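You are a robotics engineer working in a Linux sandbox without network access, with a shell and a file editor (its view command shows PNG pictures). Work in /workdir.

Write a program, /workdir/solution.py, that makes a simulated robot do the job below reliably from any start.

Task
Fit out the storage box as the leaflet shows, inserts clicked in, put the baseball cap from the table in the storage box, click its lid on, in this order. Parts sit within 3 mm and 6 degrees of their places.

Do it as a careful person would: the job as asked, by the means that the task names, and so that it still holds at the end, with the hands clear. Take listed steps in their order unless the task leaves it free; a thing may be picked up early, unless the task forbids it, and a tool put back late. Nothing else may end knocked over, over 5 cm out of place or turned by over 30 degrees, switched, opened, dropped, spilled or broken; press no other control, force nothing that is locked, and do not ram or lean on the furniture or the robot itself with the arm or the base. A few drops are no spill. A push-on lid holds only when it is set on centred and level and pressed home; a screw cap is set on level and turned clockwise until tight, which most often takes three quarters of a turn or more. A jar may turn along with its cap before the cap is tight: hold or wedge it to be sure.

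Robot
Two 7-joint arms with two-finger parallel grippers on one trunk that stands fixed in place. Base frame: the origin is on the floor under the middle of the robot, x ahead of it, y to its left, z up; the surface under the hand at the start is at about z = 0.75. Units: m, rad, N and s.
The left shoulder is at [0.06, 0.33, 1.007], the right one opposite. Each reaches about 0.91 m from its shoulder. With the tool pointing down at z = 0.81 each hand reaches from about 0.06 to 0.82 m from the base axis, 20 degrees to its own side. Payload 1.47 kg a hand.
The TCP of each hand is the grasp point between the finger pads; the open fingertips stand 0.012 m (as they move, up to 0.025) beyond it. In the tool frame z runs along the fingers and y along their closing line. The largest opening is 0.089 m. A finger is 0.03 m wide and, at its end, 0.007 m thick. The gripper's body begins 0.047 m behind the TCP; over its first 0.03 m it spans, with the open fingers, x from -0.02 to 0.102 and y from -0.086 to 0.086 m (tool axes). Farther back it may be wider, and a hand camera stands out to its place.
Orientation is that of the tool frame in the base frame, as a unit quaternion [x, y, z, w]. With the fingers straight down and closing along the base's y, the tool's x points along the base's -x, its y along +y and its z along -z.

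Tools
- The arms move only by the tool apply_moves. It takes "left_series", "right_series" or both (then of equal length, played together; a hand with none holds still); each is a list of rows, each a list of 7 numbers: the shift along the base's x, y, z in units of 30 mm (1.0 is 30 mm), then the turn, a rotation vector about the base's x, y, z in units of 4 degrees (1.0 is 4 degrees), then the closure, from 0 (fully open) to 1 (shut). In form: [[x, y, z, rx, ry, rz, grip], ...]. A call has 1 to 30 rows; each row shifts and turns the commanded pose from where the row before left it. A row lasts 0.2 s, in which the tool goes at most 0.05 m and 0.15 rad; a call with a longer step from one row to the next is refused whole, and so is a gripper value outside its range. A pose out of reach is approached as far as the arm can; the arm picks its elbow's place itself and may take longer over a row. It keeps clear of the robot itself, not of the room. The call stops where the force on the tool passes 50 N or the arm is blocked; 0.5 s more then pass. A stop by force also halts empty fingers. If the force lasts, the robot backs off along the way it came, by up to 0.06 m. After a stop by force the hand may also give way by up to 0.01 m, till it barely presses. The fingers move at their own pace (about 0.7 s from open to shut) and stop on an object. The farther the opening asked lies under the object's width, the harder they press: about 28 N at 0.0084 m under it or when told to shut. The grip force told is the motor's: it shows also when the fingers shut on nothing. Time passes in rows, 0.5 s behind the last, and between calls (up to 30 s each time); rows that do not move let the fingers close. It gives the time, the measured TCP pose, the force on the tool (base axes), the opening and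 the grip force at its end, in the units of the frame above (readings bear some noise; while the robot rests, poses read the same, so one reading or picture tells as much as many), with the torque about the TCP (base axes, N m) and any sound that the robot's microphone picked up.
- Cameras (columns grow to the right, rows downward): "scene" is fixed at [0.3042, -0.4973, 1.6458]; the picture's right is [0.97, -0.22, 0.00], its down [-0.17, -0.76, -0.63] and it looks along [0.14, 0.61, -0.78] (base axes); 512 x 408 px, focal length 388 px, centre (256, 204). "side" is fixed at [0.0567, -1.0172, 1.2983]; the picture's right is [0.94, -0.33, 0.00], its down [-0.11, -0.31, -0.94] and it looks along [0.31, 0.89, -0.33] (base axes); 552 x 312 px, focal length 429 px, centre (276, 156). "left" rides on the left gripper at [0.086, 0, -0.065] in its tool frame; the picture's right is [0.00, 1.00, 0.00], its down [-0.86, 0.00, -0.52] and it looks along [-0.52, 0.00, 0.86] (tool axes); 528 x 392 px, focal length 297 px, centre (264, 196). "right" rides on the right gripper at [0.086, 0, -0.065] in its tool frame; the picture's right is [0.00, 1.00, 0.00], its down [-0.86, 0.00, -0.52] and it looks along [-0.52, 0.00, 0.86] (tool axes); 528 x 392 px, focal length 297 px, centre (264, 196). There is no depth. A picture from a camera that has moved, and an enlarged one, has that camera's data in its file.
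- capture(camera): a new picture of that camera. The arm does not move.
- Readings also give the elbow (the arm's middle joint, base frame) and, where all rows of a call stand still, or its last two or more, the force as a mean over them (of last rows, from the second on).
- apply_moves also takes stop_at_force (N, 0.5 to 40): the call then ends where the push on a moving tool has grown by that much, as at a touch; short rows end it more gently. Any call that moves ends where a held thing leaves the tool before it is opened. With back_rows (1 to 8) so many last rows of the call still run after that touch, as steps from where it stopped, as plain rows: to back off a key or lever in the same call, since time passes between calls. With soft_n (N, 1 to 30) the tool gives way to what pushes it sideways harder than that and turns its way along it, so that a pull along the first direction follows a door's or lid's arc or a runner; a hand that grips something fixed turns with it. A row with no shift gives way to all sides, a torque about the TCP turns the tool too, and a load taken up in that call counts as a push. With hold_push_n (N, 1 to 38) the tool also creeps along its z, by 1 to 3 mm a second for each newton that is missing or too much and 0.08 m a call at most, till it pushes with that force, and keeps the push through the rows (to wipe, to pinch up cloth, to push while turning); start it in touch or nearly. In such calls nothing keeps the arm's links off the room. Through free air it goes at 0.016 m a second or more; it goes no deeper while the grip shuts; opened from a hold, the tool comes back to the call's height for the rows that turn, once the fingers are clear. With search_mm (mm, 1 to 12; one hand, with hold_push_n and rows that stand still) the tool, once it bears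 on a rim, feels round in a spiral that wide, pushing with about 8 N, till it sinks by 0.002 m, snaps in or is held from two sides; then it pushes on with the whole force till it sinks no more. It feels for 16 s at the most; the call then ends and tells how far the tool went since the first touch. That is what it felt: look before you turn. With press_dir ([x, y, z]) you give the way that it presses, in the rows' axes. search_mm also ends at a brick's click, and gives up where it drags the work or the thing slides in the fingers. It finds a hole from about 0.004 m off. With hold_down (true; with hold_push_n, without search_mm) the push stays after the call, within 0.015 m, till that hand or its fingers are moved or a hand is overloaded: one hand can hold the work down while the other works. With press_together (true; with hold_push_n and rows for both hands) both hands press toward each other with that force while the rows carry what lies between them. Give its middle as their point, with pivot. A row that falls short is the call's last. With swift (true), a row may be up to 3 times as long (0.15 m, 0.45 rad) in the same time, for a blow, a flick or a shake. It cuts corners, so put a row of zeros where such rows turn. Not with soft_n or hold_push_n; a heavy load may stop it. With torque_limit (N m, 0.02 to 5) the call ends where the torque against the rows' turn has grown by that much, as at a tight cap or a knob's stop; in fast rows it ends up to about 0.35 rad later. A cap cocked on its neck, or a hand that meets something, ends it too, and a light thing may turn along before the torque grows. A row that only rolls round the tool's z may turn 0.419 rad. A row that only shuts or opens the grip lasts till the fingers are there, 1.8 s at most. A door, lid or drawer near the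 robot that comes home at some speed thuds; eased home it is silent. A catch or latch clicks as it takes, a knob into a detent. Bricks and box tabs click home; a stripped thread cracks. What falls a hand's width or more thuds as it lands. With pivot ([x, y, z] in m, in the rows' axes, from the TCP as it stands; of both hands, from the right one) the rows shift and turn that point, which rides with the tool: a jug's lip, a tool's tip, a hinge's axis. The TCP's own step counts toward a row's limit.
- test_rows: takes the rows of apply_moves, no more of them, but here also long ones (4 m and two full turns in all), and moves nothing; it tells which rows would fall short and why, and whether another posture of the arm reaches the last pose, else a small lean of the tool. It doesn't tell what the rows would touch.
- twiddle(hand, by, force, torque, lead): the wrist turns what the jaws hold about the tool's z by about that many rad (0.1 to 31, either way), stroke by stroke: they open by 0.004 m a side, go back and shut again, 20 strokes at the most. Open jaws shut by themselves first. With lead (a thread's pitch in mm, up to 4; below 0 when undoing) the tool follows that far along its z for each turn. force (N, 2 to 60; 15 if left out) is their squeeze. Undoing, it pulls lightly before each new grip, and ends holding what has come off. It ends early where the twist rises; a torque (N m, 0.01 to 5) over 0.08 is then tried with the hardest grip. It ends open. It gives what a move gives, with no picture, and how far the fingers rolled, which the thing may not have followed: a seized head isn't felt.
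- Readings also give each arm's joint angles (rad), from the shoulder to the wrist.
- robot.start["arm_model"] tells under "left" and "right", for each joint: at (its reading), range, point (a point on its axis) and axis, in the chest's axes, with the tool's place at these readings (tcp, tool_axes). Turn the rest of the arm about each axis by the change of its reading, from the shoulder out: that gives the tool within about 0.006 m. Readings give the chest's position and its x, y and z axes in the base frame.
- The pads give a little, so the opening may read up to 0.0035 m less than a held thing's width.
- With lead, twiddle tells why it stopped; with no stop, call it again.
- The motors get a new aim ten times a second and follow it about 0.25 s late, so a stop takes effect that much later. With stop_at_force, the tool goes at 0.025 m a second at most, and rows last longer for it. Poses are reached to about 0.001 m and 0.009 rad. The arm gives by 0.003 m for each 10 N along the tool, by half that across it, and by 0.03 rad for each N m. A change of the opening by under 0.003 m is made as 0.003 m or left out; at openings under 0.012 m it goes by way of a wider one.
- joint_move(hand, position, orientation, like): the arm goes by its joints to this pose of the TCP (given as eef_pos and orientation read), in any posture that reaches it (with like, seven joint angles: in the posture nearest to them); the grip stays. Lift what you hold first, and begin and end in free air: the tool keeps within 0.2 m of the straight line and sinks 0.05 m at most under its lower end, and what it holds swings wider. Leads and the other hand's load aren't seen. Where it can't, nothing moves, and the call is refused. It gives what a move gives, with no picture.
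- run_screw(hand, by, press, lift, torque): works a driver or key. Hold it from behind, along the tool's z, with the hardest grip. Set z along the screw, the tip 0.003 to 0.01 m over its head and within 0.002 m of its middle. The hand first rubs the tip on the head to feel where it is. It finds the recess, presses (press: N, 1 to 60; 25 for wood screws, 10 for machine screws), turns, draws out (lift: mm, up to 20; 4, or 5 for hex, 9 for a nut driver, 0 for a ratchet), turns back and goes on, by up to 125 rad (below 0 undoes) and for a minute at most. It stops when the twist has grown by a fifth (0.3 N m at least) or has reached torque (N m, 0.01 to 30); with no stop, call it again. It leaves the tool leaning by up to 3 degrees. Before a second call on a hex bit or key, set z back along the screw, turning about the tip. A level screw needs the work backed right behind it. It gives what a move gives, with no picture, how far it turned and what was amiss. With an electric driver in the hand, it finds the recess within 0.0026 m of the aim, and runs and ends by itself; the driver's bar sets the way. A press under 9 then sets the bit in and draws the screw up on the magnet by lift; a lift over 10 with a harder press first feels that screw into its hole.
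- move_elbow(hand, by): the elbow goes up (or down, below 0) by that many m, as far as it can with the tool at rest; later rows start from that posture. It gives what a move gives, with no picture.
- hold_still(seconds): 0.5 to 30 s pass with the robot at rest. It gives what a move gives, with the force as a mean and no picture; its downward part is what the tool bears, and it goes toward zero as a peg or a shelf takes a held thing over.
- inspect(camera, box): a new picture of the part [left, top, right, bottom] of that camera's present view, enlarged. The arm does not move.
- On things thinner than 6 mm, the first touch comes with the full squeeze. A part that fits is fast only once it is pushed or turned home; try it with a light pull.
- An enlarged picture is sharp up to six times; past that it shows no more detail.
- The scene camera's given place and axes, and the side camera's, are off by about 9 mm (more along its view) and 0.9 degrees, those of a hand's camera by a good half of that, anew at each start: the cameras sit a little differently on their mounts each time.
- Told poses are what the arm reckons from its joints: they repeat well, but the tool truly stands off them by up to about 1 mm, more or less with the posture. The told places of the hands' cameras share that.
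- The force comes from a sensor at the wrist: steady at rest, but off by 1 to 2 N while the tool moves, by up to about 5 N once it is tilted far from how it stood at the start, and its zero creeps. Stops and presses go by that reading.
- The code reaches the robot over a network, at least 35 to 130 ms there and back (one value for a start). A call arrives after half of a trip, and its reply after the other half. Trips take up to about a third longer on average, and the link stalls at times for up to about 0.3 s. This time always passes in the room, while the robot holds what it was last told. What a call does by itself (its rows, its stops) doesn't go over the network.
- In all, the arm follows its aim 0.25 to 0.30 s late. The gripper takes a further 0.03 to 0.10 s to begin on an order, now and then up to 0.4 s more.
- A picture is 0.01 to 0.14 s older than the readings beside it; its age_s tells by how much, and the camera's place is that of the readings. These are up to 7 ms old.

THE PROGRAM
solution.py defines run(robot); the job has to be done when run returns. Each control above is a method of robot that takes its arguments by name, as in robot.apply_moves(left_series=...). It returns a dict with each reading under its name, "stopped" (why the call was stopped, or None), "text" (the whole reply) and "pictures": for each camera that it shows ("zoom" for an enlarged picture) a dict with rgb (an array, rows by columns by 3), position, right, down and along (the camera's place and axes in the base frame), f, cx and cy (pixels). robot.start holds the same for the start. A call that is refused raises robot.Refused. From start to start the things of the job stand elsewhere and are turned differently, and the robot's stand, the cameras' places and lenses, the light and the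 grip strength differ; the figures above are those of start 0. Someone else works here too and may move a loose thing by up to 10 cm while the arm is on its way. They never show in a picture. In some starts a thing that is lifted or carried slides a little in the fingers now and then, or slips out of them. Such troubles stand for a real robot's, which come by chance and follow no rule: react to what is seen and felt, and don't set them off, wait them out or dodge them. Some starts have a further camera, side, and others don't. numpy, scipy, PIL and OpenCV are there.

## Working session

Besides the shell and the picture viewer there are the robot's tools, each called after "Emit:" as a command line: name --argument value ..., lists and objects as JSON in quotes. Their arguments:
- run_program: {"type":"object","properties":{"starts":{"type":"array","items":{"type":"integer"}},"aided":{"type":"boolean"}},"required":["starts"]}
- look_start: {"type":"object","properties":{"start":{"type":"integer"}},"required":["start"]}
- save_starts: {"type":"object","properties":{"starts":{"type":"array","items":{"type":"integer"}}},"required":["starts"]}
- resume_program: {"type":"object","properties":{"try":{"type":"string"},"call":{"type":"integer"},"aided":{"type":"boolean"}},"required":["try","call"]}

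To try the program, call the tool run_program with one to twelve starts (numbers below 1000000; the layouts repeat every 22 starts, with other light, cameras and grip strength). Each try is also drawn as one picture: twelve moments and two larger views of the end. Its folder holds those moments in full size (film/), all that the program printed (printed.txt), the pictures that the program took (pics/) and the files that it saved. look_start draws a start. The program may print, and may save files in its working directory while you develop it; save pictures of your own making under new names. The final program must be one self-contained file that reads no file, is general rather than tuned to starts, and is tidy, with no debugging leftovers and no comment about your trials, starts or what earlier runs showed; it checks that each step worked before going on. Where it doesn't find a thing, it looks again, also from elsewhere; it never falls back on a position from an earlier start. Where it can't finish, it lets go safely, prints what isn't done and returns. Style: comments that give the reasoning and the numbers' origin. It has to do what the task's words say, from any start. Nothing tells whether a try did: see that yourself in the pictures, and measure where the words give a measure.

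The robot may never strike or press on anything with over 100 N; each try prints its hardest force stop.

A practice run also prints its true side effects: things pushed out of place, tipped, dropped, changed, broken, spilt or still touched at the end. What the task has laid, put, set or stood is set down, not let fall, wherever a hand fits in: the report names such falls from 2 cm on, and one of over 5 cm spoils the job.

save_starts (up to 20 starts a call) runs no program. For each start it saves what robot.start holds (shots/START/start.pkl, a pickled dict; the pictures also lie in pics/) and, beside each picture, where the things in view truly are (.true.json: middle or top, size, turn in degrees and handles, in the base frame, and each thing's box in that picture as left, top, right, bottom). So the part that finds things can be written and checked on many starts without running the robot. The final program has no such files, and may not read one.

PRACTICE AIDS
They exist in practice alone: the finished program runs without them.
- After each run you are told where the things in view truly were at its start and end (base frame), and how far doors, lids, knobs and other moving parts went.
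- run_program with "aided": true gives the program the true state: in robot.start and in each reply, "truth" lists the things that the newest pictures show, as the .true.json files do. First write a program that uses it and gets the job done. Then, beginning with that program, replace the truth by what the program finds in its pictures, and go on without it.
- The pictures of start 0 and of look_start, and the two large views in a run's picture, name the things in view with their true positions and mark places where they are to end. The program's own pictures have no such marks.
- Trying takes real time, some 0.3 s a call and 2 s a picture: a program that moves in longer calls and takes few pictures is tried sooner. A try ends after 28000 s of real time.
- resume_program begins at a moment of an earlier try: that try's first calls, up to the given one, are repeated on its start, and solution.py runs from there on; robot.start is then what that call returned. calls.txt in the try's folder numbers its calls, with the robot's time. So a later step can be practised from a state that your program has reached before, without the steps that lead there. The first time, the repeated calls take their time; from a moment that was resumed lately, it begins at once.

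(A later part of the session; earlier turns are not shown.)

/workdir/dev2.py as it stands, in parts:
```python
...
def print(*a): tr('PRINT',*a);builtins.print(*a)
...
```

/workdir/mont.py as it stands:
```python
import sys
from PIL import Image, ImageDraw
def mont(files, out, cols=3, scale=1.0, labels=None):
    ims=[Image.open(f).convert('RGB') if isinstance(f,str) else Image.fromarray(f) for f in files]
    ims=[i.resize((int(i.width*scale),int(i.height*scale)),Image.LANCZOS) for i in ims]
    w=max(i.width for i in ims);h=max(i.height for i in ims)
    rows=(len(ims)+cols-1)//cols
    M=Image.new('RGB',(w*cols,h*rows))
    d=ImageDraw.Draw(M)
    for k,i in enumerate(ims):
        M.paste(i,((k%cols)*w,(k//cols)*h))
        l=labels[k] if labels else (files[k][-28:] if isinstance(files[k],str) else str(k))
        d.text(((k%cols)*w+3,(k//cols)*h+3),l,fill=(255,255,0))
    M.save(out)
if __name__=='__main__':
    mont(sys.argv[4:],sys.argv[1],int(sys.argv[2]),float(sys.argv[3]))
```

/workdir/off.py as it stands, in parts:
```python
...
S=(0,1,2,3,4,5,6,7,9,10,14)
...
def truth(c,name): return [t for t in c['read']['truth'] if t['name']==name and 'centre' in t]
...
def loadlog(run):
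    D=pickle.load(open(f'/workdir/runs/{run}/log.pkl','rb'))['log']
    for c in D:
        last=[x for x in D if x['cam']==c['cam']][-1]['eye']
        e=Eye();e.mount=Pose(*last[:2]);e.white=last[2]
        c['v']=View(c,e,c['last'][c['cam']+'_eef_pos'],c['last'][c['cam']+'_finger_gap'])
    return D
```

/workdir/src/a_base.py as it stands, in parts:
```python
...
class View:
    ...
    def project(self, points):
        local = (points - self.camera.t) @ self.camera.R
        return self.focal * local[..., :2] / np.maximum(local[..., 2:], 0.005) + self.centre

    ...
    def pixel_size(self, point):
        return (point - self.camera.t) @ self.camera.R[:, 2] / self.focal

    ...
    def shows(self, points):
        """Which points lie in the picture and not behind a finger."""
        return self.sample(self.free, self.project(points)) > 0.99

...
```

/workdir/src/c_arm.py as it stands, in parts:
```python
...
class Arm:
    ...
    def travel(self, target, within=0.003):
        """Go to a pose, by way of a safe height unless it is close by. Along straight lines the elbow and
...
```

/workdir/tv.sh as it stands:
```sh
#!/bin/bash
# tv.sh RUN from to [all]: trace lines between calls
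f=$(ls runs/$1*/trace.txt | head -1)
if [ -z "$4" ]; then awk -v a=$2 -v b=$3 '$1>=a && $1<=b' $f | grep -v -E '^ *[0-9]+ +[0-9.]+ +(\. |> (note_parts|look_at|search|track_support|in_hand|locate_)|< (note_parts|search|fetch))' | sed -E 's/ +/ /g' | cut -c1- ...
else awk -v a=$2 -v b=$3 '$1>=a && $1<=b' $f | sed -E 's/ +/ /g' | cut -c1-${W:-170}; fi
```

Emit:
run_program --starts '[1,2,5,9]' --aided true

```text
start 1: the program ran to its end; ended at 507 s after 375 calls; force stops 0; side effects: none; picture: runs/025_start1/film.png
truly, at the start (base frame, m): storage box middle [0.663, 0.208, 0.8], turned -88.0 degrees; crown support middle [0.536, -0.069, 0.779], turned 111.0 degrees; brim rest middle [0.441, -0.383, 0.768], turned -176.0 degrees; cedar ring middle [0.405, -0.318, 0.766], turned -72.0 degrees; drying capsule middle [0.543, -0.332, 0.768], turned 6.0 degrees; cedar ring middle [0.461, -0.297, 0.766], turned -91.0 degrees; drying capsule middle [0.579, -0.361, 0.76], turned 8.0 degrees; baseball cap middle [0.761, -0.054, 0.771], its own corners [[0.623, 0.027, 0.768], [0.624, -0.12, 0.764], [0.839, -0.131, 0.764], [0.835, 0.0, 0.753]], 72% lying open; storage box top [0.663, 0.208, 0.753], turned -88.0 degrees; box lid middle [0.6, 0.52, 0.758], turned -90.0 degrees; cap storage board middle [0.464, -0.172, 0.754], turned -91.0 degrees
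truly, at the end (base frame, m): storage box middle [0.663, 0.209, 0.8], turned -88.0 degrees; crown support middle [0.665, 0.209, 0.774], turned -89.0 degrees; brim rest middle [0.567, 0.207, 0.765], turned 92.0 degrees; cedar ring middle [0.757, 0.211, 0.763], turned -6.0 degrees; drying capsule middle [0.63, 0.208, 0.77], turned -44.0 degrees; cedar ring middle [0.673, 0.209, 0.763], turned -72.0 degrees; drying capsule middle [0.582, -0.09, 0.76], turned 178.0 degrees; baseball cap middle [0.779, -0.089, 0.763], its own corners [[0.628, -0.038, 0.753], [0.661, -0.181, 0.752], [0.87, -0.144, 0.762], [0.841, -0.019, 0.751]], 73% lying open; storage box top [0.663, 0.209, 0.753], turned -88.0 degrees; box lid middle [0.6, 0.52, 0.758], turned -90.0 degrees; cap storage board middle [0.464, -0.172, 0.754], turned -91.0 degrees
centre [-0.0016  0.001   0.    ] 0.7129629629629629 0.5333097922833332
fitting a drying capsule: what the right hand held has slipped out
fitting a drying capsule: what the right hand held has slipped out
fitting a drying capsule: neither hand can get at the drying capsule
fitting a drying capsule: neither hand can get at the drying capsule
fitting a drying capsule: neither hand can get at the drying capsule
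Not done: fitting a drying capsule; checking the inserts; putting in the cap; laying on the lid; clicking the lid home

start 2: the program ran to its end; ended at 903 s after 608 calls; force stops 0; side effects: none; picture: runs/025_start2/film.png
truly, at the start (base frame, m): storage box middle [0.609, 0.341, 0.8], turned -92.0 degrees; crown support middle [0.412, 0.105, 0.779], turned 85.0 degrees; brim rest middle [0.334, -0.244, 0.768], turned -165.0 degrees; cedar ring middle [0.508, -0.238, 0.766], turned -157.0 degrees; drying capsule middle [0.536, -0.087, 0.76], turned 22.0 degrees; cedar ring middle [0.462, -0.092, 0.766], turned 160.0 degrees; drying capsule middle [0.445, -0.176, 0.768], turned -174.0 degrees; baseball cap middle [0.711, 0.098, 0.766], its own corners [[0.572, 0.177, 0.758], [0.576, 0.031, 0.756], [0.789, 0.021, 0.77], [0.785, 0.153, 0.756]], 73% lying open; storage box top [0.609, 0.341, 0.753], turned -92.0 degrees; box lid middle [0.565, 0.657, 0.758], turned -94.0 degrees; cap storage board middle [0.415, -0.035, 0.754], turned -90.0 degrees
truly, at the end (base frame, m): storage box middle [0.609, 0.342, 0.8], turned -92.0 degrees; crown support middle [0.612, 0.343, 0.774], turned -92.0 degrees; brim rest middle [0.514, 0.347, 0.765], turned 88.0 degrees; cedar ring middle [0.704, 0.34, 0.763], turned -107.0 degrees; drying capsule middle [0.576, 0.344, 0.77], turned 122.0 degrees; cedar ring middle [0.62, 0.343, 0.763], turned -167.0 degrees; drying capsule middle [0.475, 0.005, 0.773], turned -176.0 degrees; baseball cap middle [0.714, 0.1, 0.764], its own corners [[0.577, 0.181, 0.753], [0.58, 0.034, 0.753], [0.793, 0.023, 0.772], [0.788, 0.153, 0.755]], 73% lying open; storage box top [0.609, 0.342, 0.753], turned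 -92.0 degrees; box lid middle [0.565, 0.657, 0.758], turned -94.0 degrees; cap storage board middle [0.416, -0.039, 0.754], turned -89.0 degrees; cap brush middle [0.559, -0.578, 0.766], turned -62.0 degrees; lint roller roll middle [0.572, -0.757, 0.776], turned to 0.0 degrees (shut 0.0, open 360.0); lint roller middle [0.565, -0.808, 0.776], turned 82.0 degrees
truly, parts that move: lint roller roll turns from 0 (shut) to 360 (open) degrees: 0 at the start, 0 to 0 on the way, 0 at the end
centre [-0.0028  0.001   0.    ] 0.43333333333333335 -0.9343727829749326
fitting a cedar ring: the cedar ring is no longer where it was
fitting a cedar ring: what the left hand held has slipped out
fitting a cedar ring: the cedar ring is not seen in the hand
fitting a cedar ring: the cedar ring is not seen in the hand
fitting a drying capsule: the drying capsule doesn't go into its seat
fitting a drying capsule: the drying capsule is not seen in the hand
fitting a drying capsule: the drying capsule is not seen in the hand
Not done: fitting a drying capsule; checking the inserts; putting in the cap; laying on the lid; clicking the lid home

start 5: the program ran to its end; ended at 673 s after 482 calls; force stops 0; side effects: none; picture: runs/025_start5/film.png
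truly, at the start (base frame, m): storage box middle [0.62, 0.198, 0.8], turned -91.0 degrees; crown support middle [0.512, -0.113, 0.779], turned -127.0 degrees; brim rest middle [0.402, -0.42, 0.768], turned -59.0 degrees; cedar ring middle [0.359, -0.323, 0.766], turned -91.0 degrees; drying capsule middle [0.484, -0.359, 0.768], turned 168.0 degrees; cedar ring middle [0.429, -0.325, 0.766], turned -91.0 degrees; drying capsule middle [0.518, -0.405, 0.768], turned 160.0 degrees; baseball cap middle [0.712, -0.056, 0.775], its own corners [[0.571, 0.016, 0.76], [0.578, -0.124, 0.803], [0.79, -0.13, 0.76], [0.784, -0.001, 0.752]], 71% lying open; storage box top [0.62, 0.198, 0.753], turned -91.0 degrees; box lid middle [0.573, 0.513, 0.758], turned -93.0 degrees; cap storage board middle [0.431, -0.2, 0.754], turned -91.0 degrees
truly, at the end (base frame, m): storage box middle [0.62, 0.198, 0.8], turned -91.0 degrees; crown support middle [0.615, 0.199, 0.774], turned -91.0 degrees; brim rest middle [0.518, 0.201, 0.765], turned -91.0 degrees; cedar ring middle [0.707, 0.196, 0.763], turned -35.0 degrees; drying capsule middle [0.464, 0.001, 0.773], turned -151.0 degrees; cedar ring middle [0.623, 0.198, 0.763], turned -35.0 degrees; drying capsule middle [0.58, 0.199, 0.77], turned -158.0 degrees; baseball cap middle [0.712, -0.049, 0.764], its own corners [[0.576, 0.037, 0.753], [0.575, -0.11, 0.753], [0.788, -0.13, 0.767], [0.787, 0.001, 0.752]], 72% lying open; storage box top [0.62, 0.198, 0.753], turned -91.0 degrees; box lid middle [0.573, 0.513, 0.758], turned -93.0 degrees; cap storage board middle [0.431, -0.2, 0.754], turned -91.0 degrees; cap brush middle [0.559, -0.728, 0.766], turned -62.0 degrees
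centre [0.0025 0.0008 0.    ] 0.7659574468085106 0.33857429775342496
fitting a cedar ring: the cedar ring is no longer where it was
fitting a drying capsule: the drying capsule doesn't go into its seat
fitting a drying capsule: the drying capsule is not seen in the hand
fitting a drying capsule: the left hand stopped 3 mm short (out of reach)
Not done: fitting a drying capsule; checking the inserts; putting in the cap; laying on the lid; clicking the lid home

start 9: the program ran to its end; ended at 403 s after 279 calls; force stops 0; side effects: none; picture: runs/025_start9/film.png
truly, at the start (base frame, m): storage box middle [0.457, 0.298, 0.8], turned -90.0 degrees; crown support middle [0.4, 0.08, 0.779], turned 91.0 degrees; brim rest middle [0.294, -0.309, 0.768], turned -45.0 degrees; cedar ring middle [0.272, -0.2, 0.766], turned -92.0 degrees; drying capsule middle [0.408, -0.244, 0.768], turned 54.0 degrees; cedar ring middle [0.407, -0.331, 0.763], turned -1.0 degrees; drying capsule middle [0.349, -0.191, 0.768], turned 66.0 degrees; baseball cap middle [0.66, 0.045, 0.766], its own corners [[0.522, 0.125, 0.766], [0.525, -0.022, 0.757], [0.74, -0.03, 0.768], [0.734, 0.101, 0.756]], 73% lying open; storage box top [0.457, 0.298, 0.753], turned -90.0 degrees; box lid middle [0.405, 0.613, 0.758], turned -92.0 degrees; cap storage board middle [0.346, -0.077, 0.754], turned -92.0 degrees
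truly, at the end (base frame, m): storage box middle [0.454, 0.299, 0.8], turned -90.0 degrees; crown support middle [0.456, 0.301, 0.774], turned -90.0 degrees; brim rest middle [0.358, 0.302, 0.765], turned -90.0 degrees; cedar ring middle [0.464, 0.301, 0.763], turned -10.0 degrees; drying capsule middle [0.408, -0.244, 0.768], turned 54.0 degrees; cedar ring middle [0.526, 0.172, 0.758], turned -177.0 degrees; drying capsule middle [0.349, -0.191, 0.768], turned 66.0 degrees; baseball cap middle [0.669, 0.043, 0.764], its own corners [[0.528, 0.117, 0.753], [0.538, -0.029, 0.752], [0.752, -0.03, 0.768], [0.74, 0.1, 0.755]], 73% lying open; storage box top [0.454, 0.299, 0.753], turned -90.0 degrees; box lid middle [0.405, 0.613, 0.758], turned -92.0 degrees; cap brush middle [0.509, -0.628, 0.766], turned -62.0 degrees; cap storage board middle [0.346, -0.077, 0.754], turned -92.0 degrees; lint roller roll middle [0.522, -0.807, 0.776], turned to 0.0 degrees (shut 0.0, open 360.0); lint roller middle [0.515, -0.858, 0.776], turned 82.0 degrees; sponge middle [0.69, -0.685, 0.766]
truly, parts that move: lint roller roll turns from 0 (shut) to 360 (open) degrees: 0 at the start, 0 to 0 on the way, 0 at the end
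laying in the crown support: the support doesn't go down to the box's floor
centre [-0.0009  0.0008 -0.    ] 0.6 -0.2590224126037697
fitting a cedar ring: what the left hand held has slipped out
fitting a cedar ring: neither hand can get at the cedar ring
fitting a cedar ring: neither hand can get at the cedar ring
Not done: fitting a cedar ring; fitting a drying capsule; fitting a drying capsule; checking the inserts; putting in the cap; laying on the lid; clicking the lid home
```

```bash
cd /workdir
for s in 1 2 5 9; do echo "--- $s"; grep -n -E "PRINT|left the tool|heard" runs/025_start$s/trace.txt | sed -E 's/ +/ /g' | cut -d: -f2- | cut -c1-260; done
```

```text
--- 1
 54 78.1 PRINT centre [-0.0016 0.001 0. ] 0.7129629629629629 0.5333097922833332
 148 211.6 . l apply 1 [0.6663 0.2094 0.7842] F [-0.6 0.1 16.9] g 0.0365 24.3 ['heard: snap']
 212 293.9 . l apply 1 [0.7603 0.2114 0.7998] F [-0.6 -0.4 20.3] g 0.0105 0.0 ['heard: snap']
 233 322.4 . r apply 21 [ 0.5273 -0.2722 0.9595] F [0.2 0.4 0.7] g 0.0105 0.0 stopped in row 4 (right hand): the held thing left the tool; the commanded pose is now the measured one ['heard: thud']
 233 322.4 PRINT fitting a drying capsule: what the right hand held has slipped out
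 251 346.4 . r joint 0 [ 0.5409 -0.1097 0.9597] F [-3.4 9.3 1.4] g 0.0195 0.0 stopped (right hand): the held thing left the tool; the commanded pose is now the measured one ['heard: thud']
 251 346.4 PRINT fitting a drying capsule: what the right hand held has slipped out
 346 477.4 PRINT fitting a drying capsule: neither hand can get at the drying capsule
 358 490.0 PRINT fitting a drying capsule: neither hand can get at the drying capsule
 370 501.7 PRINT fitting a drying capsule: neither hand can get at the drying capsule
 375 506.6 PRINT Not done: fitting a drying capsule; checking the inserts; putting in the cap; laying on the lid; clicking the lid home
--- 2
 53 85.5 PRINT centre [-0.0028 0.001 0. ] 0.43333333333333335 -0.9343727829749326
 103 164.1 PRINT fitting a cedar ring: the cedar ring is no longer where it was
 126 198.4 . l apply 6 [ 0.5073 -0.233 0.8187] F [ 0.1 -0.3 -0.3] g 0.0268 0.1 stopped in row 6 (left hand): the held thing left the tool; the commanded pose is now the measured one 
 126 198.4 PRINT fitting a cedar ring: what the left hand held has slipped out
 186 275.3 . l apply 1 [0.6231 0.3448 0.7999] F [-0.8 0. 18.4] g 0.0108 0.1 ['heard: snap']
 220 328.5 PRINT fitting a cedar ring: the cedar ring is not seen in the hand
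 262 393.0 PRINT fitting a cedar ring: the cedar ring is not seen in the hand
 341 501.5 . l apply 1 [0.7075 0.3416 0.7998] F [-3.3 0.5 17.1] g 0.0112 0.0 ['heard: snap']
 517 766.2 PRINT fitting a drying capsule: the drying capsule doesn't go into its seat
 555 822.5 PRINT fitting a drying capsule: the drying capsule is not seen in the hand
 594 879.4 PRINT fitting a drying capsule: the drying capsule is not seen in the hand
 608 903.4 PRINT Not done: fitting a drying capsule; checking the inserts; putting in the cap; laying on the lid; clicking the lid home
--- 5
 61 82.6 PRINT centre [0.0025 0.0008 0. ] 0.7659574468085106 0.33857429775342496
 134 188.3 PRINT fitting a cedar ring: the cedar ring is no longer where it was
 179 247.0 . l apply 1 [0.6226 0.1993 0.7833] F [-1.3 2.3 14.3] g 0.0363 25.3 ['heard: snap']
 221 305.0 . l apply 1 [0.7055 0.1969 0.7834] F [-1.3 1.7 19.1] g 0.0363 24.6 ['heard: snap']
 380 523.3 PRINT fitting a drying capsule: the drying capsule doesn't go into its seat
 424 585.7 PRINT fitting a drying capsule: the drying capsule is not seen in the hand
 468 651.5 PRINT fitting a drying capsule: the left hand stopped 3 mm short (out of reach)
 482 673.3 PRINT Not done: fitting a drying capsule; checking the inserts; putting in the cap; laying on the lid; clicking the lid home
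--- 9
 44 69.4 PRINT laying in the crown support: the support doesn't go down to the box's floor
 101 154.9 PRINT centre [-0.0009 0.0008 -0. ] 0.6 -0.2590224126037697
 191 276.9 . l apply 1 [0.4688 0.3013 0.7989] F [-3.9 0.8 22.6] g 0.0104 0.0 ['heard: snap']
 237 347.8 . l joint 0 [0.5197 0.1867 0.9616] F [0. 4.3 0.8] g 0.0269 0.1 stopped (left hand): the held thing left the tool; the commanded pose is now the measured one ['heard: thud']
 237 347.8 PRINT fitting a cedar ring: what the left hand held has slipped out
 255 372.1 PRINT fitting a cedar ring: neither hand can get at the cedar ring
 274 398.4 PRINT fitting a cedar ring: neither hand can get at the cedar ring
 279 403.3 PRINT Not done: fitting a cedar ring; fitting a drying capsule; fitting a drying capsule; checking the inserts; putting in the cap; laying on the lid; clicking the lid home
```

```bash
cd /workdir && W=200 ./tv.sh 025_start1 220 262 all | grep -v -E "note_parts \.|look_at|> search|< search"; ./tv.sh 025_start1 262 346 | tail -22
```

```text
 220 305.8 . r apply 4 [ 0.5022 -0.3328 0.8994] F [-0.1 0.7 0.7] g 0.0485 0.0 
 221 305.8 PIC 26 right support [0.665, 0.209, 0.774] y-89.0 t0; ar ring [0.757, 0.211, 0.763] y-6.0 t0; ar ring [0.673, 0.209, 0.763] y-72.0 t0
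 221 305.8 < note_parts [CapsuleP([ 0.5433 -0.3308 0.7672] yaw -168.5 tilt 89.6)1.00 CapsuleP([ 0.5796 -0.3611 0.7567] yaw -27.8 tilt 89.1)1.00]
 221 305.8 < seek CapsuleP([ 0.5433 -0.3308 0.7672] yaw -168.5 tilt 89.6)1.00
 221 305.8 > set_aside CapsuleP([ 0.5433 -0.3308 0.7672] yaw -168.5 tilt 89.6)1.00 .
 221 305.8 > pick right CapsuleP([ 0.5433 -0.3308 0.7672] yaw -168.5 tilt 89.6)1.00 Grip(lean -25 face 0 open 0.036 seats False) .
 222 307.2 . r apply 1 [ 0.5023 -0.3328 0.8996] F [0.1 0.7 0.7] g 0.0365 0.0 
 223 308.6 . r apply 4 [ 0.5025 -0.3326 0.9608] F [0.1 0.7 0.6] g 0.0365 0.0 
 223 308.6 > repose P([ 0.5419 -0.3173 0.96 ] yaw 96.1 tilt 155.0)
 224 310.8 . r joint 0 [ 0.5421 -0.3176 0.9602] F [0.6 0.8 0.7] g 0.0365 0.0 
 225 312.6 . r apply 6 [ 0.5413 -0.3169 0.8376] F [0.1 0.6 0.7] g 0.0365 0.1 
 226 312.6 PIC 27 right 
 227 313.7 . r apply 2 [ 0.5423 -0.319 0.8223] F [0.1 0.6 0.7] g 0.0365 0.1 
 228 316.3 . r apply 10 [ 0.5423 -0.3188 0.7882] F [0.1 0.6 0.8] g 0.0365 0.2 
 229 317.4 . r apply 1 [ 0.5424 -0.3187 0.7882] F [0.1 0.6 0.6] g 0.02 23.8 
 230 319.2 . r apply 6 [ 0.5424 -0.3185 0.8235] F [0.4 0.6 0.5] g 0.02 23.7 
 231 321.2 . r apply 7 [ 0.5423 -0.3185 0.9597] F [0.3 0.5 0.5] g 0.02 23.8 
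 231 321.2 < pick P([-0.004 0. 0.0236] yaw 0.0 tilt 115.0)
 231 321.2 > set_down right P([ 0.4484 -0.0125 0.7866] yaw 39.3 tilt 115.0) 0.0360
 231 321.2 > repose P([ 0.4484 -0.0125 0.96 ] yaw 39.3 tilt 115.0)
 233 322.4 . r apply 21 [ 0.5273 -0.2722 0.9595] F [0.2 0.4 0.7] g 0.0105 0.0 stopped in row 4 (right hand): the held thing left the tool; the commanded pose is now the measured one ['heard: thud']
 233 322.4 PRINT fitting a drying capsule: what the right hand held has slipped out
 233 322.4 > recover
 234 323.2 . l apply 1 [0.4205 0.5498 1.0209] F [-0.1 0.3 0.1] g 0.0887 0.0 
 235 324.0 . l apply 1 [0.4205 0.5498 1.0209] F [-0.1 0.1 0. ] g 0.0887 0.1 
 236 325.0 . r apply 1 [ 0.5276 -0.2723 0.9595] F [0.2 0.5 0.6] g 0.0165 0.0 
 237 326.4 . r apply 1 [ 0.5276 -0.2723 0.9595] F [0.4 0.5 0.5] g 0.0887 0.0 
 237 326.4 > insert Capsule [0 -0.0360]
 237 326.4 > fetch Capsule
 237 326.4 > seek Capsule
 237 326.4 > repose P([ 0.5393 -0.3611 0.96 ] yaw 0.0 tilt 148.8)
 238 328.4 . r joint 0 [ 0.5387 -0.3613 0.96 ] F [0.1 0.7 0.9] g 0.0887 0.0 
 239 329.8 . r apply 4 [ 0.5396 -0.3614 0.8993] F [0. 0.7 0.8] g 0.0887 0.1 
 240 329.8 PIC 28 right capsule [0.545, -0.208, 0.768] y162.0 t90
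 240 329.8 < note_parts [CapsuleP([ 0.5791 -0.3603 0.7608] yaw -159.9 tilt 89.2)1.00 CapsuleP([ 0.545 -0.2069 0.7662] yaw 132.1 tilt 90.7)1.00]
 240 329.8 < seek CapsuleP([ 0.5791 -0.3603 0.7608] yaw -159.9 tilt 89.2)1.00
 240 329.8 > set_aside CapsuleP([ 0.5791 -0.3603 0.7608] yaw -159.9 tilt 89.2)1.00 .
 240 329.8 > pick right CapsuleP([ 0.5791 -0.3603 0.7608] yaw -159.9 tilt 89.2)1.00 Grip(lean 0 face 270 open 0.046 seats False) .
 241 331.4 . r apply 1 [ 0.5396 -0.3614 0.8996] F [0.1 0.7 0.8] g 0.0455 0.1 
 242 332.8 . r apply 4 [ 0.5398 -0.3614 0.96 ] F [0. 0.8 0.6] g 0.0455 0.0 
 242 332.8 > repose P([ 0.5871 -0.3593 0.96 ] yaw 7.6 tilt 180.0)
 243 334.5 . r joint 0 [ 0.5872 -0.3593 0.9604] F [0.5 0.2 1.2] g 0.0455 0.0 
 244 336.3 . r apply 6 [ 0.5871 -0.3594 0.8265] F [0.3 0.4 0.7] g 0.0455 0.1 
 245 336.3 PIC 29 right 
 246 337.4 . r apply 2 [ 0.587 -0.3586 0.8116] F [0.3 0.4 0.8] g 0.0455 0.1 
 247 339.9 . r apply 10 [ 0.5871 -0.36 0.7763] F [0.3 0.3 0.9] g 0.0455 0.0 
 248 340.9 . r apply 1 [ 0.5871 -0.3601 0.7764] F [0.4 0.2 1. ] g 0.03 25.7 
 249 342.7 . r apply 6 [ 0.587 -0.3606 0.8118] F [0.4 0.3 0.6] g 0.03 25.8 
 250 344.9 . r apply 8 [ 0.5865 -0.3607 0.9595] F [0.4 0.3 0.3] g 0.03 25.7 
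 250 344.9 < pick P([-0.008 0. 0.0167] yaw 0.0 tilt 90.0)
 250 344.9 > set_down right P([0.4699 0.0051 0.7846] yaw 39.3 tilt 180.0) 0.0460
 250 344.9 > repose P([0.4699 0.0051 0.96 ] yaw 39.3 tilt 180.0)
 251 346.4 . r joint 0 [ 0.5409 -0.1097 0.9597] F [-3.4 9.3 1.4] g 0.0195 0.0 stopped (right hand): the held thing left the tool; the commanded pose is now the measured one ['heard: thud']
 251 346.4 PRINT fitting a drying capsule: what the right hand held has slipped out
 251 346.4 > recover
 252 347.2 . l apply 1 [0.4206 0.549 1.0209] F [0.1 0. 0.2] g 0.0887 0.0 
 253 348.0 . l apply 1 [0.4206 0.5491 1.021 ] F [0.1 0.1 0. ] g 0.0887 0.1 
 254 348.9 . r apply 1 [ 0.5478 -0.1249 0.9596] F [0.4 0.3 0.7] g 0.0255 0.1 
 255 350.1 . r apply 1 [ 0.5478 -0.1249 0.9596] F [0.3 0.3 0.7] g 0.0887 0.0 
 255 350.1 > insert Capsule [0 -0.0360]
 255 350.1 > fetch Capsule
 255 350.1 > seek Capsule
 255 350.1 > repose P([ 0.5046 -0.2069 0.96 ] yaw 0.0 tilt 148.8)
 256 351.9 . r joint 0 [ 0.5042 -0.2071 0.96 ] F [-0.1 0.7 0.7] g 0.0887 0.1 
 257 353.3 . r apply 4 [ 0.5045 -0.2066 0.8994] F [0.1 0.5 0.7] g 0.0887 0.1 
 258 353.3 PIC 30 right capsule [0.582, -0.09, 0.76] y178.0 t90
 258 353.3 < note_parts [CapsuleP([ 0.545 -0.2079 0.767 ] yaw -176.3 tilt 88.9)1.00 CapsuleP([ 0.5817 -0.091 0.7614] yaw 150.8 tilt 92.8)1.00]
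 258 353.3 < seek CapsuleP([ 0.545 -0.2079 0.767 ] yaw -176.3 tilt 88.9)1.00
 258 353.3 > set_aside CapsuleP([ 0.545 -0.2079 0.767 ] yaw -176.3 tilt 88.9)1.00 .
 258 353.3 > pick right CapsuleP([ 0.545 -0.2079 0.767 ] yaw -176.3 tilt 88.9)1.00 Grip(lean -25 face 180 open 0.036 seats False) .
 259 355.0 . r apply 1 [ 0.5046 -0.2066 0.8997] F [0.1 0.5 0.8] g 0.036 0.1 
 260 356.4 . r apply 4 [ 0.5046 -0.2065 0.9599] F [0.2 0.9 0.7] g 0.036 0.1 
 260 356.4 > repose P([ 0.541 -0.2209 0.96 ] yaw -107.2 tilt 155.0)
 261 358.3 . r joint 0 [ 0.5406 -0.2212 0.9602] F [0.4 0.1 0.7] g 0.036 0.1 
 262 360.1 . r apply 6 [ 0.5415 -0.2207 0.8371] F [0.3 0. 0.6] g 0.036 0.0 
 299 421.4 PIC 35 left capsule [0.628, 0.207, 0.794] y-44.0 t180
 299 421.4 < in_hand P([-0.0051 0.0001 0.0268] yaw 0.0 tilt 154.2)
 299 421.4 < track_support True
 303 425.6 > touch 0.0240
 306 431.2 < touch True
 306 431.2 > press 28
 315 438.6 > release left 0.0250
 317 442.3 > push_home [0.6287 0.2076 0.7851] [[ 0.9657 0.023 0.2588]
 321 447.1 > touch 0.0200
 324 452.2 < touch True
 324 452.2 > press 46
 341 468.1 ==== step 7 fitting a drying capsule
 341 468.1 > insert Capsule [0 0.0500]
 341 468.1 > fetch Capsule
 341 468.1 > seek Capsule
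 341 468.1 > repose P([0.42 0.55 1.02] yaw 30.0 tilt 160.0)
 343 472.3 > repose P([ 0.542 -0.0909 0.96 ] yaw 0.0 tilt 148.8)
 346 477.4 PIC 36 right im rest [0.567, 0.207, 0.765] y92.0 t0; capsule [0.63, 0.208, 0.77] y-44.0 t180; capsule [0.582, -0.09, 0.76] y178.0 t90
 346 477.4 < seek CapsuleP([ 0.5823 -0.0901 0.762 ] yaw -167.9 tilt 88.8)1.00
 346 477.4 > set_aside CapsuleP([ 0.5823 -0.0901 0.762 ] yaw -167.9 tilt 88.8)1.00 .
 346 477.4 PRINT fitting a drying capsule: neither hand can get at the drying capsule
 346 477.4 > recover
```

```bash
cd /workdir && W=130 ./tv.sh 025_start1 303 341 all | grep -v "rel"; for s in 2 5; do grep -E "PIC.*capsule" runs/025_start$s/trace.txt | sed -E 's/ +/ /g' | grep -o -E "^ [0-9]+ |capsule \[[^;]*" | tr '\n' ' ' ; echo; done
```

```text
 303 425.6 . l apply 2 [0.6216 0.2074 0.8145] F [-0.2 0.1 -0.1] g 0.0195 25.6 
 303 425.6 > touch 0.0240
 304 429.3 . l apply 17 [0.6219 0.208 0.7971] F [-0.2 0.1 0.4] g 0.0195 25.0 stopped in row 15 (left hand): the force on the tool 
 305 430.5 . l apply 3 [0.622 0.2079 0.7971] F [-1.5 0.3 3.6] g 0.0195 25.3 
 306 431.2 . l apply 1 [0.622 0.2079 0.7971] F [-0.3 -0.1 0.3] g 0.0195 25.1 
 306 431.2 < touch True
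 306 431.2 > press 28
 307 432.0 . l apply 1 [0.6222 0.2078 0.7971] F [-2.2 0.6 5.4] g 0.0195 24.9 
 308 432.8 . l apply 1 [0.6221 0.2078 0.7971] F [-2.3 1.3 9.2] g 0.0195 25.1 
 309 433.6 . l apply 1 [0.6227 0.2075 0.7965] F [-1.9 1.3 12.4] g 0.0195 25.0 
 310 434.4 . l apply 1 [0.6227 0.2074 0.7965] F [-2.3 0.4 16. ] g 0.0195 24.9 
 311 435.2 . l apply 1 [0.6227 0.2074 0.7965] F [-2.1 0.8 20. ] g 0.0195 24.9 
 312 436.0 . l apply 1 [0.6227 0.2074 0.7964] F [-1.3 -0.1 22.9] g 0.0195 24.9 
 313 436.8 . l apply 1 [0.6228 0.2074 0.7962] F [-1.9 -0.1 26.3] g 0.0195 25.2 
 314 437.6 . l apply 1 [0.6227 0.2076 0.7961] F [-0.4 0.1 27.2] g 0.0195 25.2 
 315 438.6 . l apply 2 [0.6225 0.2077 0.7961] F [-0.4 0.2 0.4] g 0.0195 24.7 
 316 440.1 . l apply 1 [0.6225 0.2077 0.7961] F [-0.2 0.1 0. ] g 0.0248 0.1 
 317 442.3 . l apply 8 [0.6226 0.2068 0.8408] F [-0.1 0. -0.2] g 0.0248 0.1 
 317 442.3 > push_home [0.6287 0.2076 0.7851] [[ 0.9657 0.023 0.2588]
 318 443.3 . l apply 1 [0.6227 0.2068 0.8408] F [-0.1 -0.1 -0.1] g 0.0 23.3 
 319 444.5 . l apply 3 [0.6339 0.2079 0.8411] F [-0.1 0.1 -0.2] g 0.0 22.8 
 320 446.1 . l apply 5 [0.6342 0.2081 0.8254] F [-0.2 0. 0.1] g 0.0 23.3 
 321 447.1 . l apply 2 [0.6341 0.2081 0.8255] F [-0.2 -0.1 0. ] g 0.0 22.8 
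 321 447.1 > touch 0.0200
 322 450.2 . l apply 14 [0.6343 0.2078 0.813 ] F [ 0.1 -0.1 0.6] g 0.0 22.7 stopped in row 13 (left hand): the force on the tool c
 323 451.4 . l apply 3 [0.6342 0.2079 0.813 ] F [ 0.2 -0.4 2.9] g 0.0 21.9 
 324 452.2 . l apply 1 [0.6341 0.2079 0.8131] F [0.1 0. 0.8] g 0.0 22.7 
 324 452.2 < touch True
 324 452.2 > press 46
 325 453.2 . l apply 1 [0.6345 0.2079 0.813 ] F [-1.3 0.1 5.4] g 0.0 21.4 
 326 454.0 . l apply 1 [0.6346 0.2077 0.8129] F [-1.4 1.2 8.8] g 0.0 22.1 
 327 454.8 . l apply 1 [0.6346 0.2079 0.8128] F [-2.5 0.9 12.6] g 0.0 21.7 
 328 455.6 . l apply 1 [0.6348 0.2079 0.8128] F [-1.1 -0.5 15. ] g 0.0 21.6 
 329 456.4 . l apply 1 [0.6347 0.2078 0.8127] F [-3. 1. 20.2] g 0.0 22.0 
 330 457.1 . l apply 1 [0.6345 0.2078 0.8128] F [-1.2 0.8 23.2] g 0.0 22.2 
 331 457.9 . l apply 1 [0.6346 0.2077 0.8127] F [-1.8 0.8 26.8] g 0.0 22.0 
 332 458.7 . l apply 1 [0.6351 0.2076 0.8127] F [-2.8 0.2 30.5] g 0.0 22.2 
 333 459.5 . l apply 1 [0.6349 0.2076 0.8127] F [-1.1 -0.2 33.6] g 0.0 21.9 
 334 460.3 . l apply 1 [0.6348 0.2076 0.8127] F [-1.7 -0.4 37.6] g 0.0 22.0 
 335 461.1 . l apply 1 [0.6349 0.2077 0.8126] F [-1.5 0.3 41. ] g 0.0 22.3 
 336 461.9 . l apply 1 [0.6351 0.2074 0.8125] F [-1.4 1.2 44.5] g 0.0 21.6 
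 337 462.7 . l apply 1 [0.6349 0.2075 0.8126] F [ 1.1 0.1 45.1] g 0.0 22.0 
 338 463.7 . l apply 2 [0.6341 0.2073 0.8132] F [0. 0.5 2.6] g 0.0 22.5 
 339 464.9 . l apply 3 [0.6346 0.2075 0.8422] F [-0.3 0.1 -0.1] g 0.0 22.6 
 340 466.7 . l apply 6 [0.6341 0.2076 0.9603] F [-0.3 0. -0.1] g 0.0 23.1 
 341 468.1 . l apply 1 [0.6343 0.2075 0.9604] F [-0.2 -0.1 -0.1] g 0.0887 0.1 
 341 468.1 ==== step 7 fitting a drying capsule
 341 468.1 > insert Capsule [0 0.0500]
 341 468.1 > fetch Capsule
 341 468.1 > seek Capsule
 341 468.1 > search drying capsule . [ 0.5823 -0.0909 0.761 ] 0.2500
 341 468.1 > look_at [ 0.5823 -0.0909 0.761 ] 0.2500 None
 341 468.1 > repose P([0.42 0.55 1.02] yaw 30.0 tilt 160.0)
 5  capsule [0.536, -0.087, 0.76] y22.0 t90 capsule [0.445, -0.176, 0.768] y-174.0 t90  153  capsule [0.444, -0.18, 0.768] y-174.0 t90  155  capsule [0.536, -0.087, 0.76] y22.0 t90  220  capsule [0.446, -0.179, 0.768] y-173.0 t90  375  capsule [0.477, 0.0, 0.768] y38.0 t90  398  capsule [0.474, -0.002, 0.773] y79.0 t180 capsule [0.446, -0.179, 0.768] y-173.0 t90  411  capsule [0.576, 0.345, 0.88] y122.0 t180  413  capsule [0.577, 0.344, 0.795] y122.0 t180 capsule [0.446, -0.179, 0.768] y-173.0 t90  462  capsule [0.577, 0.344, 0.77] y122.0 t180  487  capsule [0.477, 0.003, 0.773] y-173.0 t0  501  capsule [0.662, 0.342, 0.88] y-130.0 t1  503  capsule [0.577, 0.344, 0.77] y122.0 t180 capsule [0.662, 0.341, 0.794] y-130.0 t1  534  capsule [0.476, 0.004, 0.773] y-173.0 t0  538  capsule [0.576, 0.344, 0.77] y122.0 t180  553  capsule [0.663, 0.341, 0.879] y-132.0 t0  555  capsule [0.662, 0.341, 0.794] y-132.0 t1  573  capsule [0.576, 0.344, 0.77] y122.0 t180 capsule [0.475, 0.005, 0.773] y-175.0 t0  592  capsule [0.662, 0.34, 0.879] y-132.0 t0  594  capsule [0.576, 0.344, 0.77] y122.0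 t180 capsule [0.661, 0.341, 0.793] y-132.0 t1 
 5  capsule [0.484, -0.359, 0.768] y168.0 t90 capsule [0.518, -0.405, 0.768] y160.0 t90  260  capsule [0.463, 0.0, 0.773] y-157.0 t180  263  capsule [0.484, -0.359, 0.768] y168.0 t90  272  capsule [0.585, 0.2, 0.879] y-159.0 t180  274  capsule [0.583, 0.2, 0.795] y-159.0 t180  323  capsule [0.484, -0.359, 0.768] y168.0 t90 capsule [0.584, 0.199, 0.77] y-158.0 t180  349  capsule [0.463, 0.0, 0.773] y-149.0 t180  364  capsule [0.67, 0.198, 0.88] y-151.0 t180 capsule [0.584, 0.199, 0.77] y-158.0 t180  366  capsule [0.669, 0.197, 0.794] y-151.0 t179  399  capsule [0.464, 0.0, 0.773] y-151.0 t180 capsule [0.584, 0.199, 0.77] y-158.0 t180  420  capsule [0.67, 0.198, 0.879] y-152.0 t180  424  capsule [0.669, 0.196, 0.794] y-152.0 t179 capsule [0.584, 0.199, 0.77] y-158.0 t180  443  capsule [0.464, 0.002, 0.773] y-151.0 t180  462  capsule [0.67, 0.197, 0.879] y-152.0 t180 capsule [0.584, 0.199, 0.77] y-158.0 t180  464  capsule [0.668, 0.196, 0.794] y-153.0 t179 
```

```bash
cd /workdir && cat > crop.py <<'E'
from off import *
import sys
def crop(c,P,w=.03,n=240):
    v=c['v'];u=v.project(np.array(P));r=w/v.pixel_size(np.array(P))
    M=np.array([[2*r/n,0,u[0]-r],[0,2*r/n,u[1]-r]])
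    im=cv2.warpAffine(c['rgb'],M,(n,n),flags=cv2.INTER_CUBIC|cv2.WARP_INVERSE_MAP)
    return im
def sheet(ims,out,cols=6,gain=1):
    h,w=ims[0].shape[:2];rows=-(-len(ims)//cols);S=np.zeros((rows*h,cols*w,3),'u1')
    for k,i in enumerate(ims): S[k//cols*h:k//cols*h+h,k%cols*w:k%cols*w+w]=np.clip(i*float(gain),0,255)
    cv2.imwrite(out,S[...,::-1])
def label(im,t): im=np.ascontiguousarray(im);cv2.putText(im,t,(3,12),0,.42,(255,255,0),1);return im
E
python3 - <<'E'
from crop import *
ims=[]
for r in('025_start2','025_start5','025_start1'):
    for c in loadlog(r):
        for t in truth(c,'drying capsule'):
            P=np.array(t['centre']);d=(P-c['v'].camera.t)
            if np.linalg.norm(d)<.18 and c['v'].shows(P[None])[0]:
                ims.append(label(crop(c,P,.022,200),'%s %d t%s y%d'%(r[-1],c['call'],t['tilt'],t['yaw'])))
print(len(ims));sheet(ims[:36],'v/a.png',6,1.3)
E
```

```text
36
```

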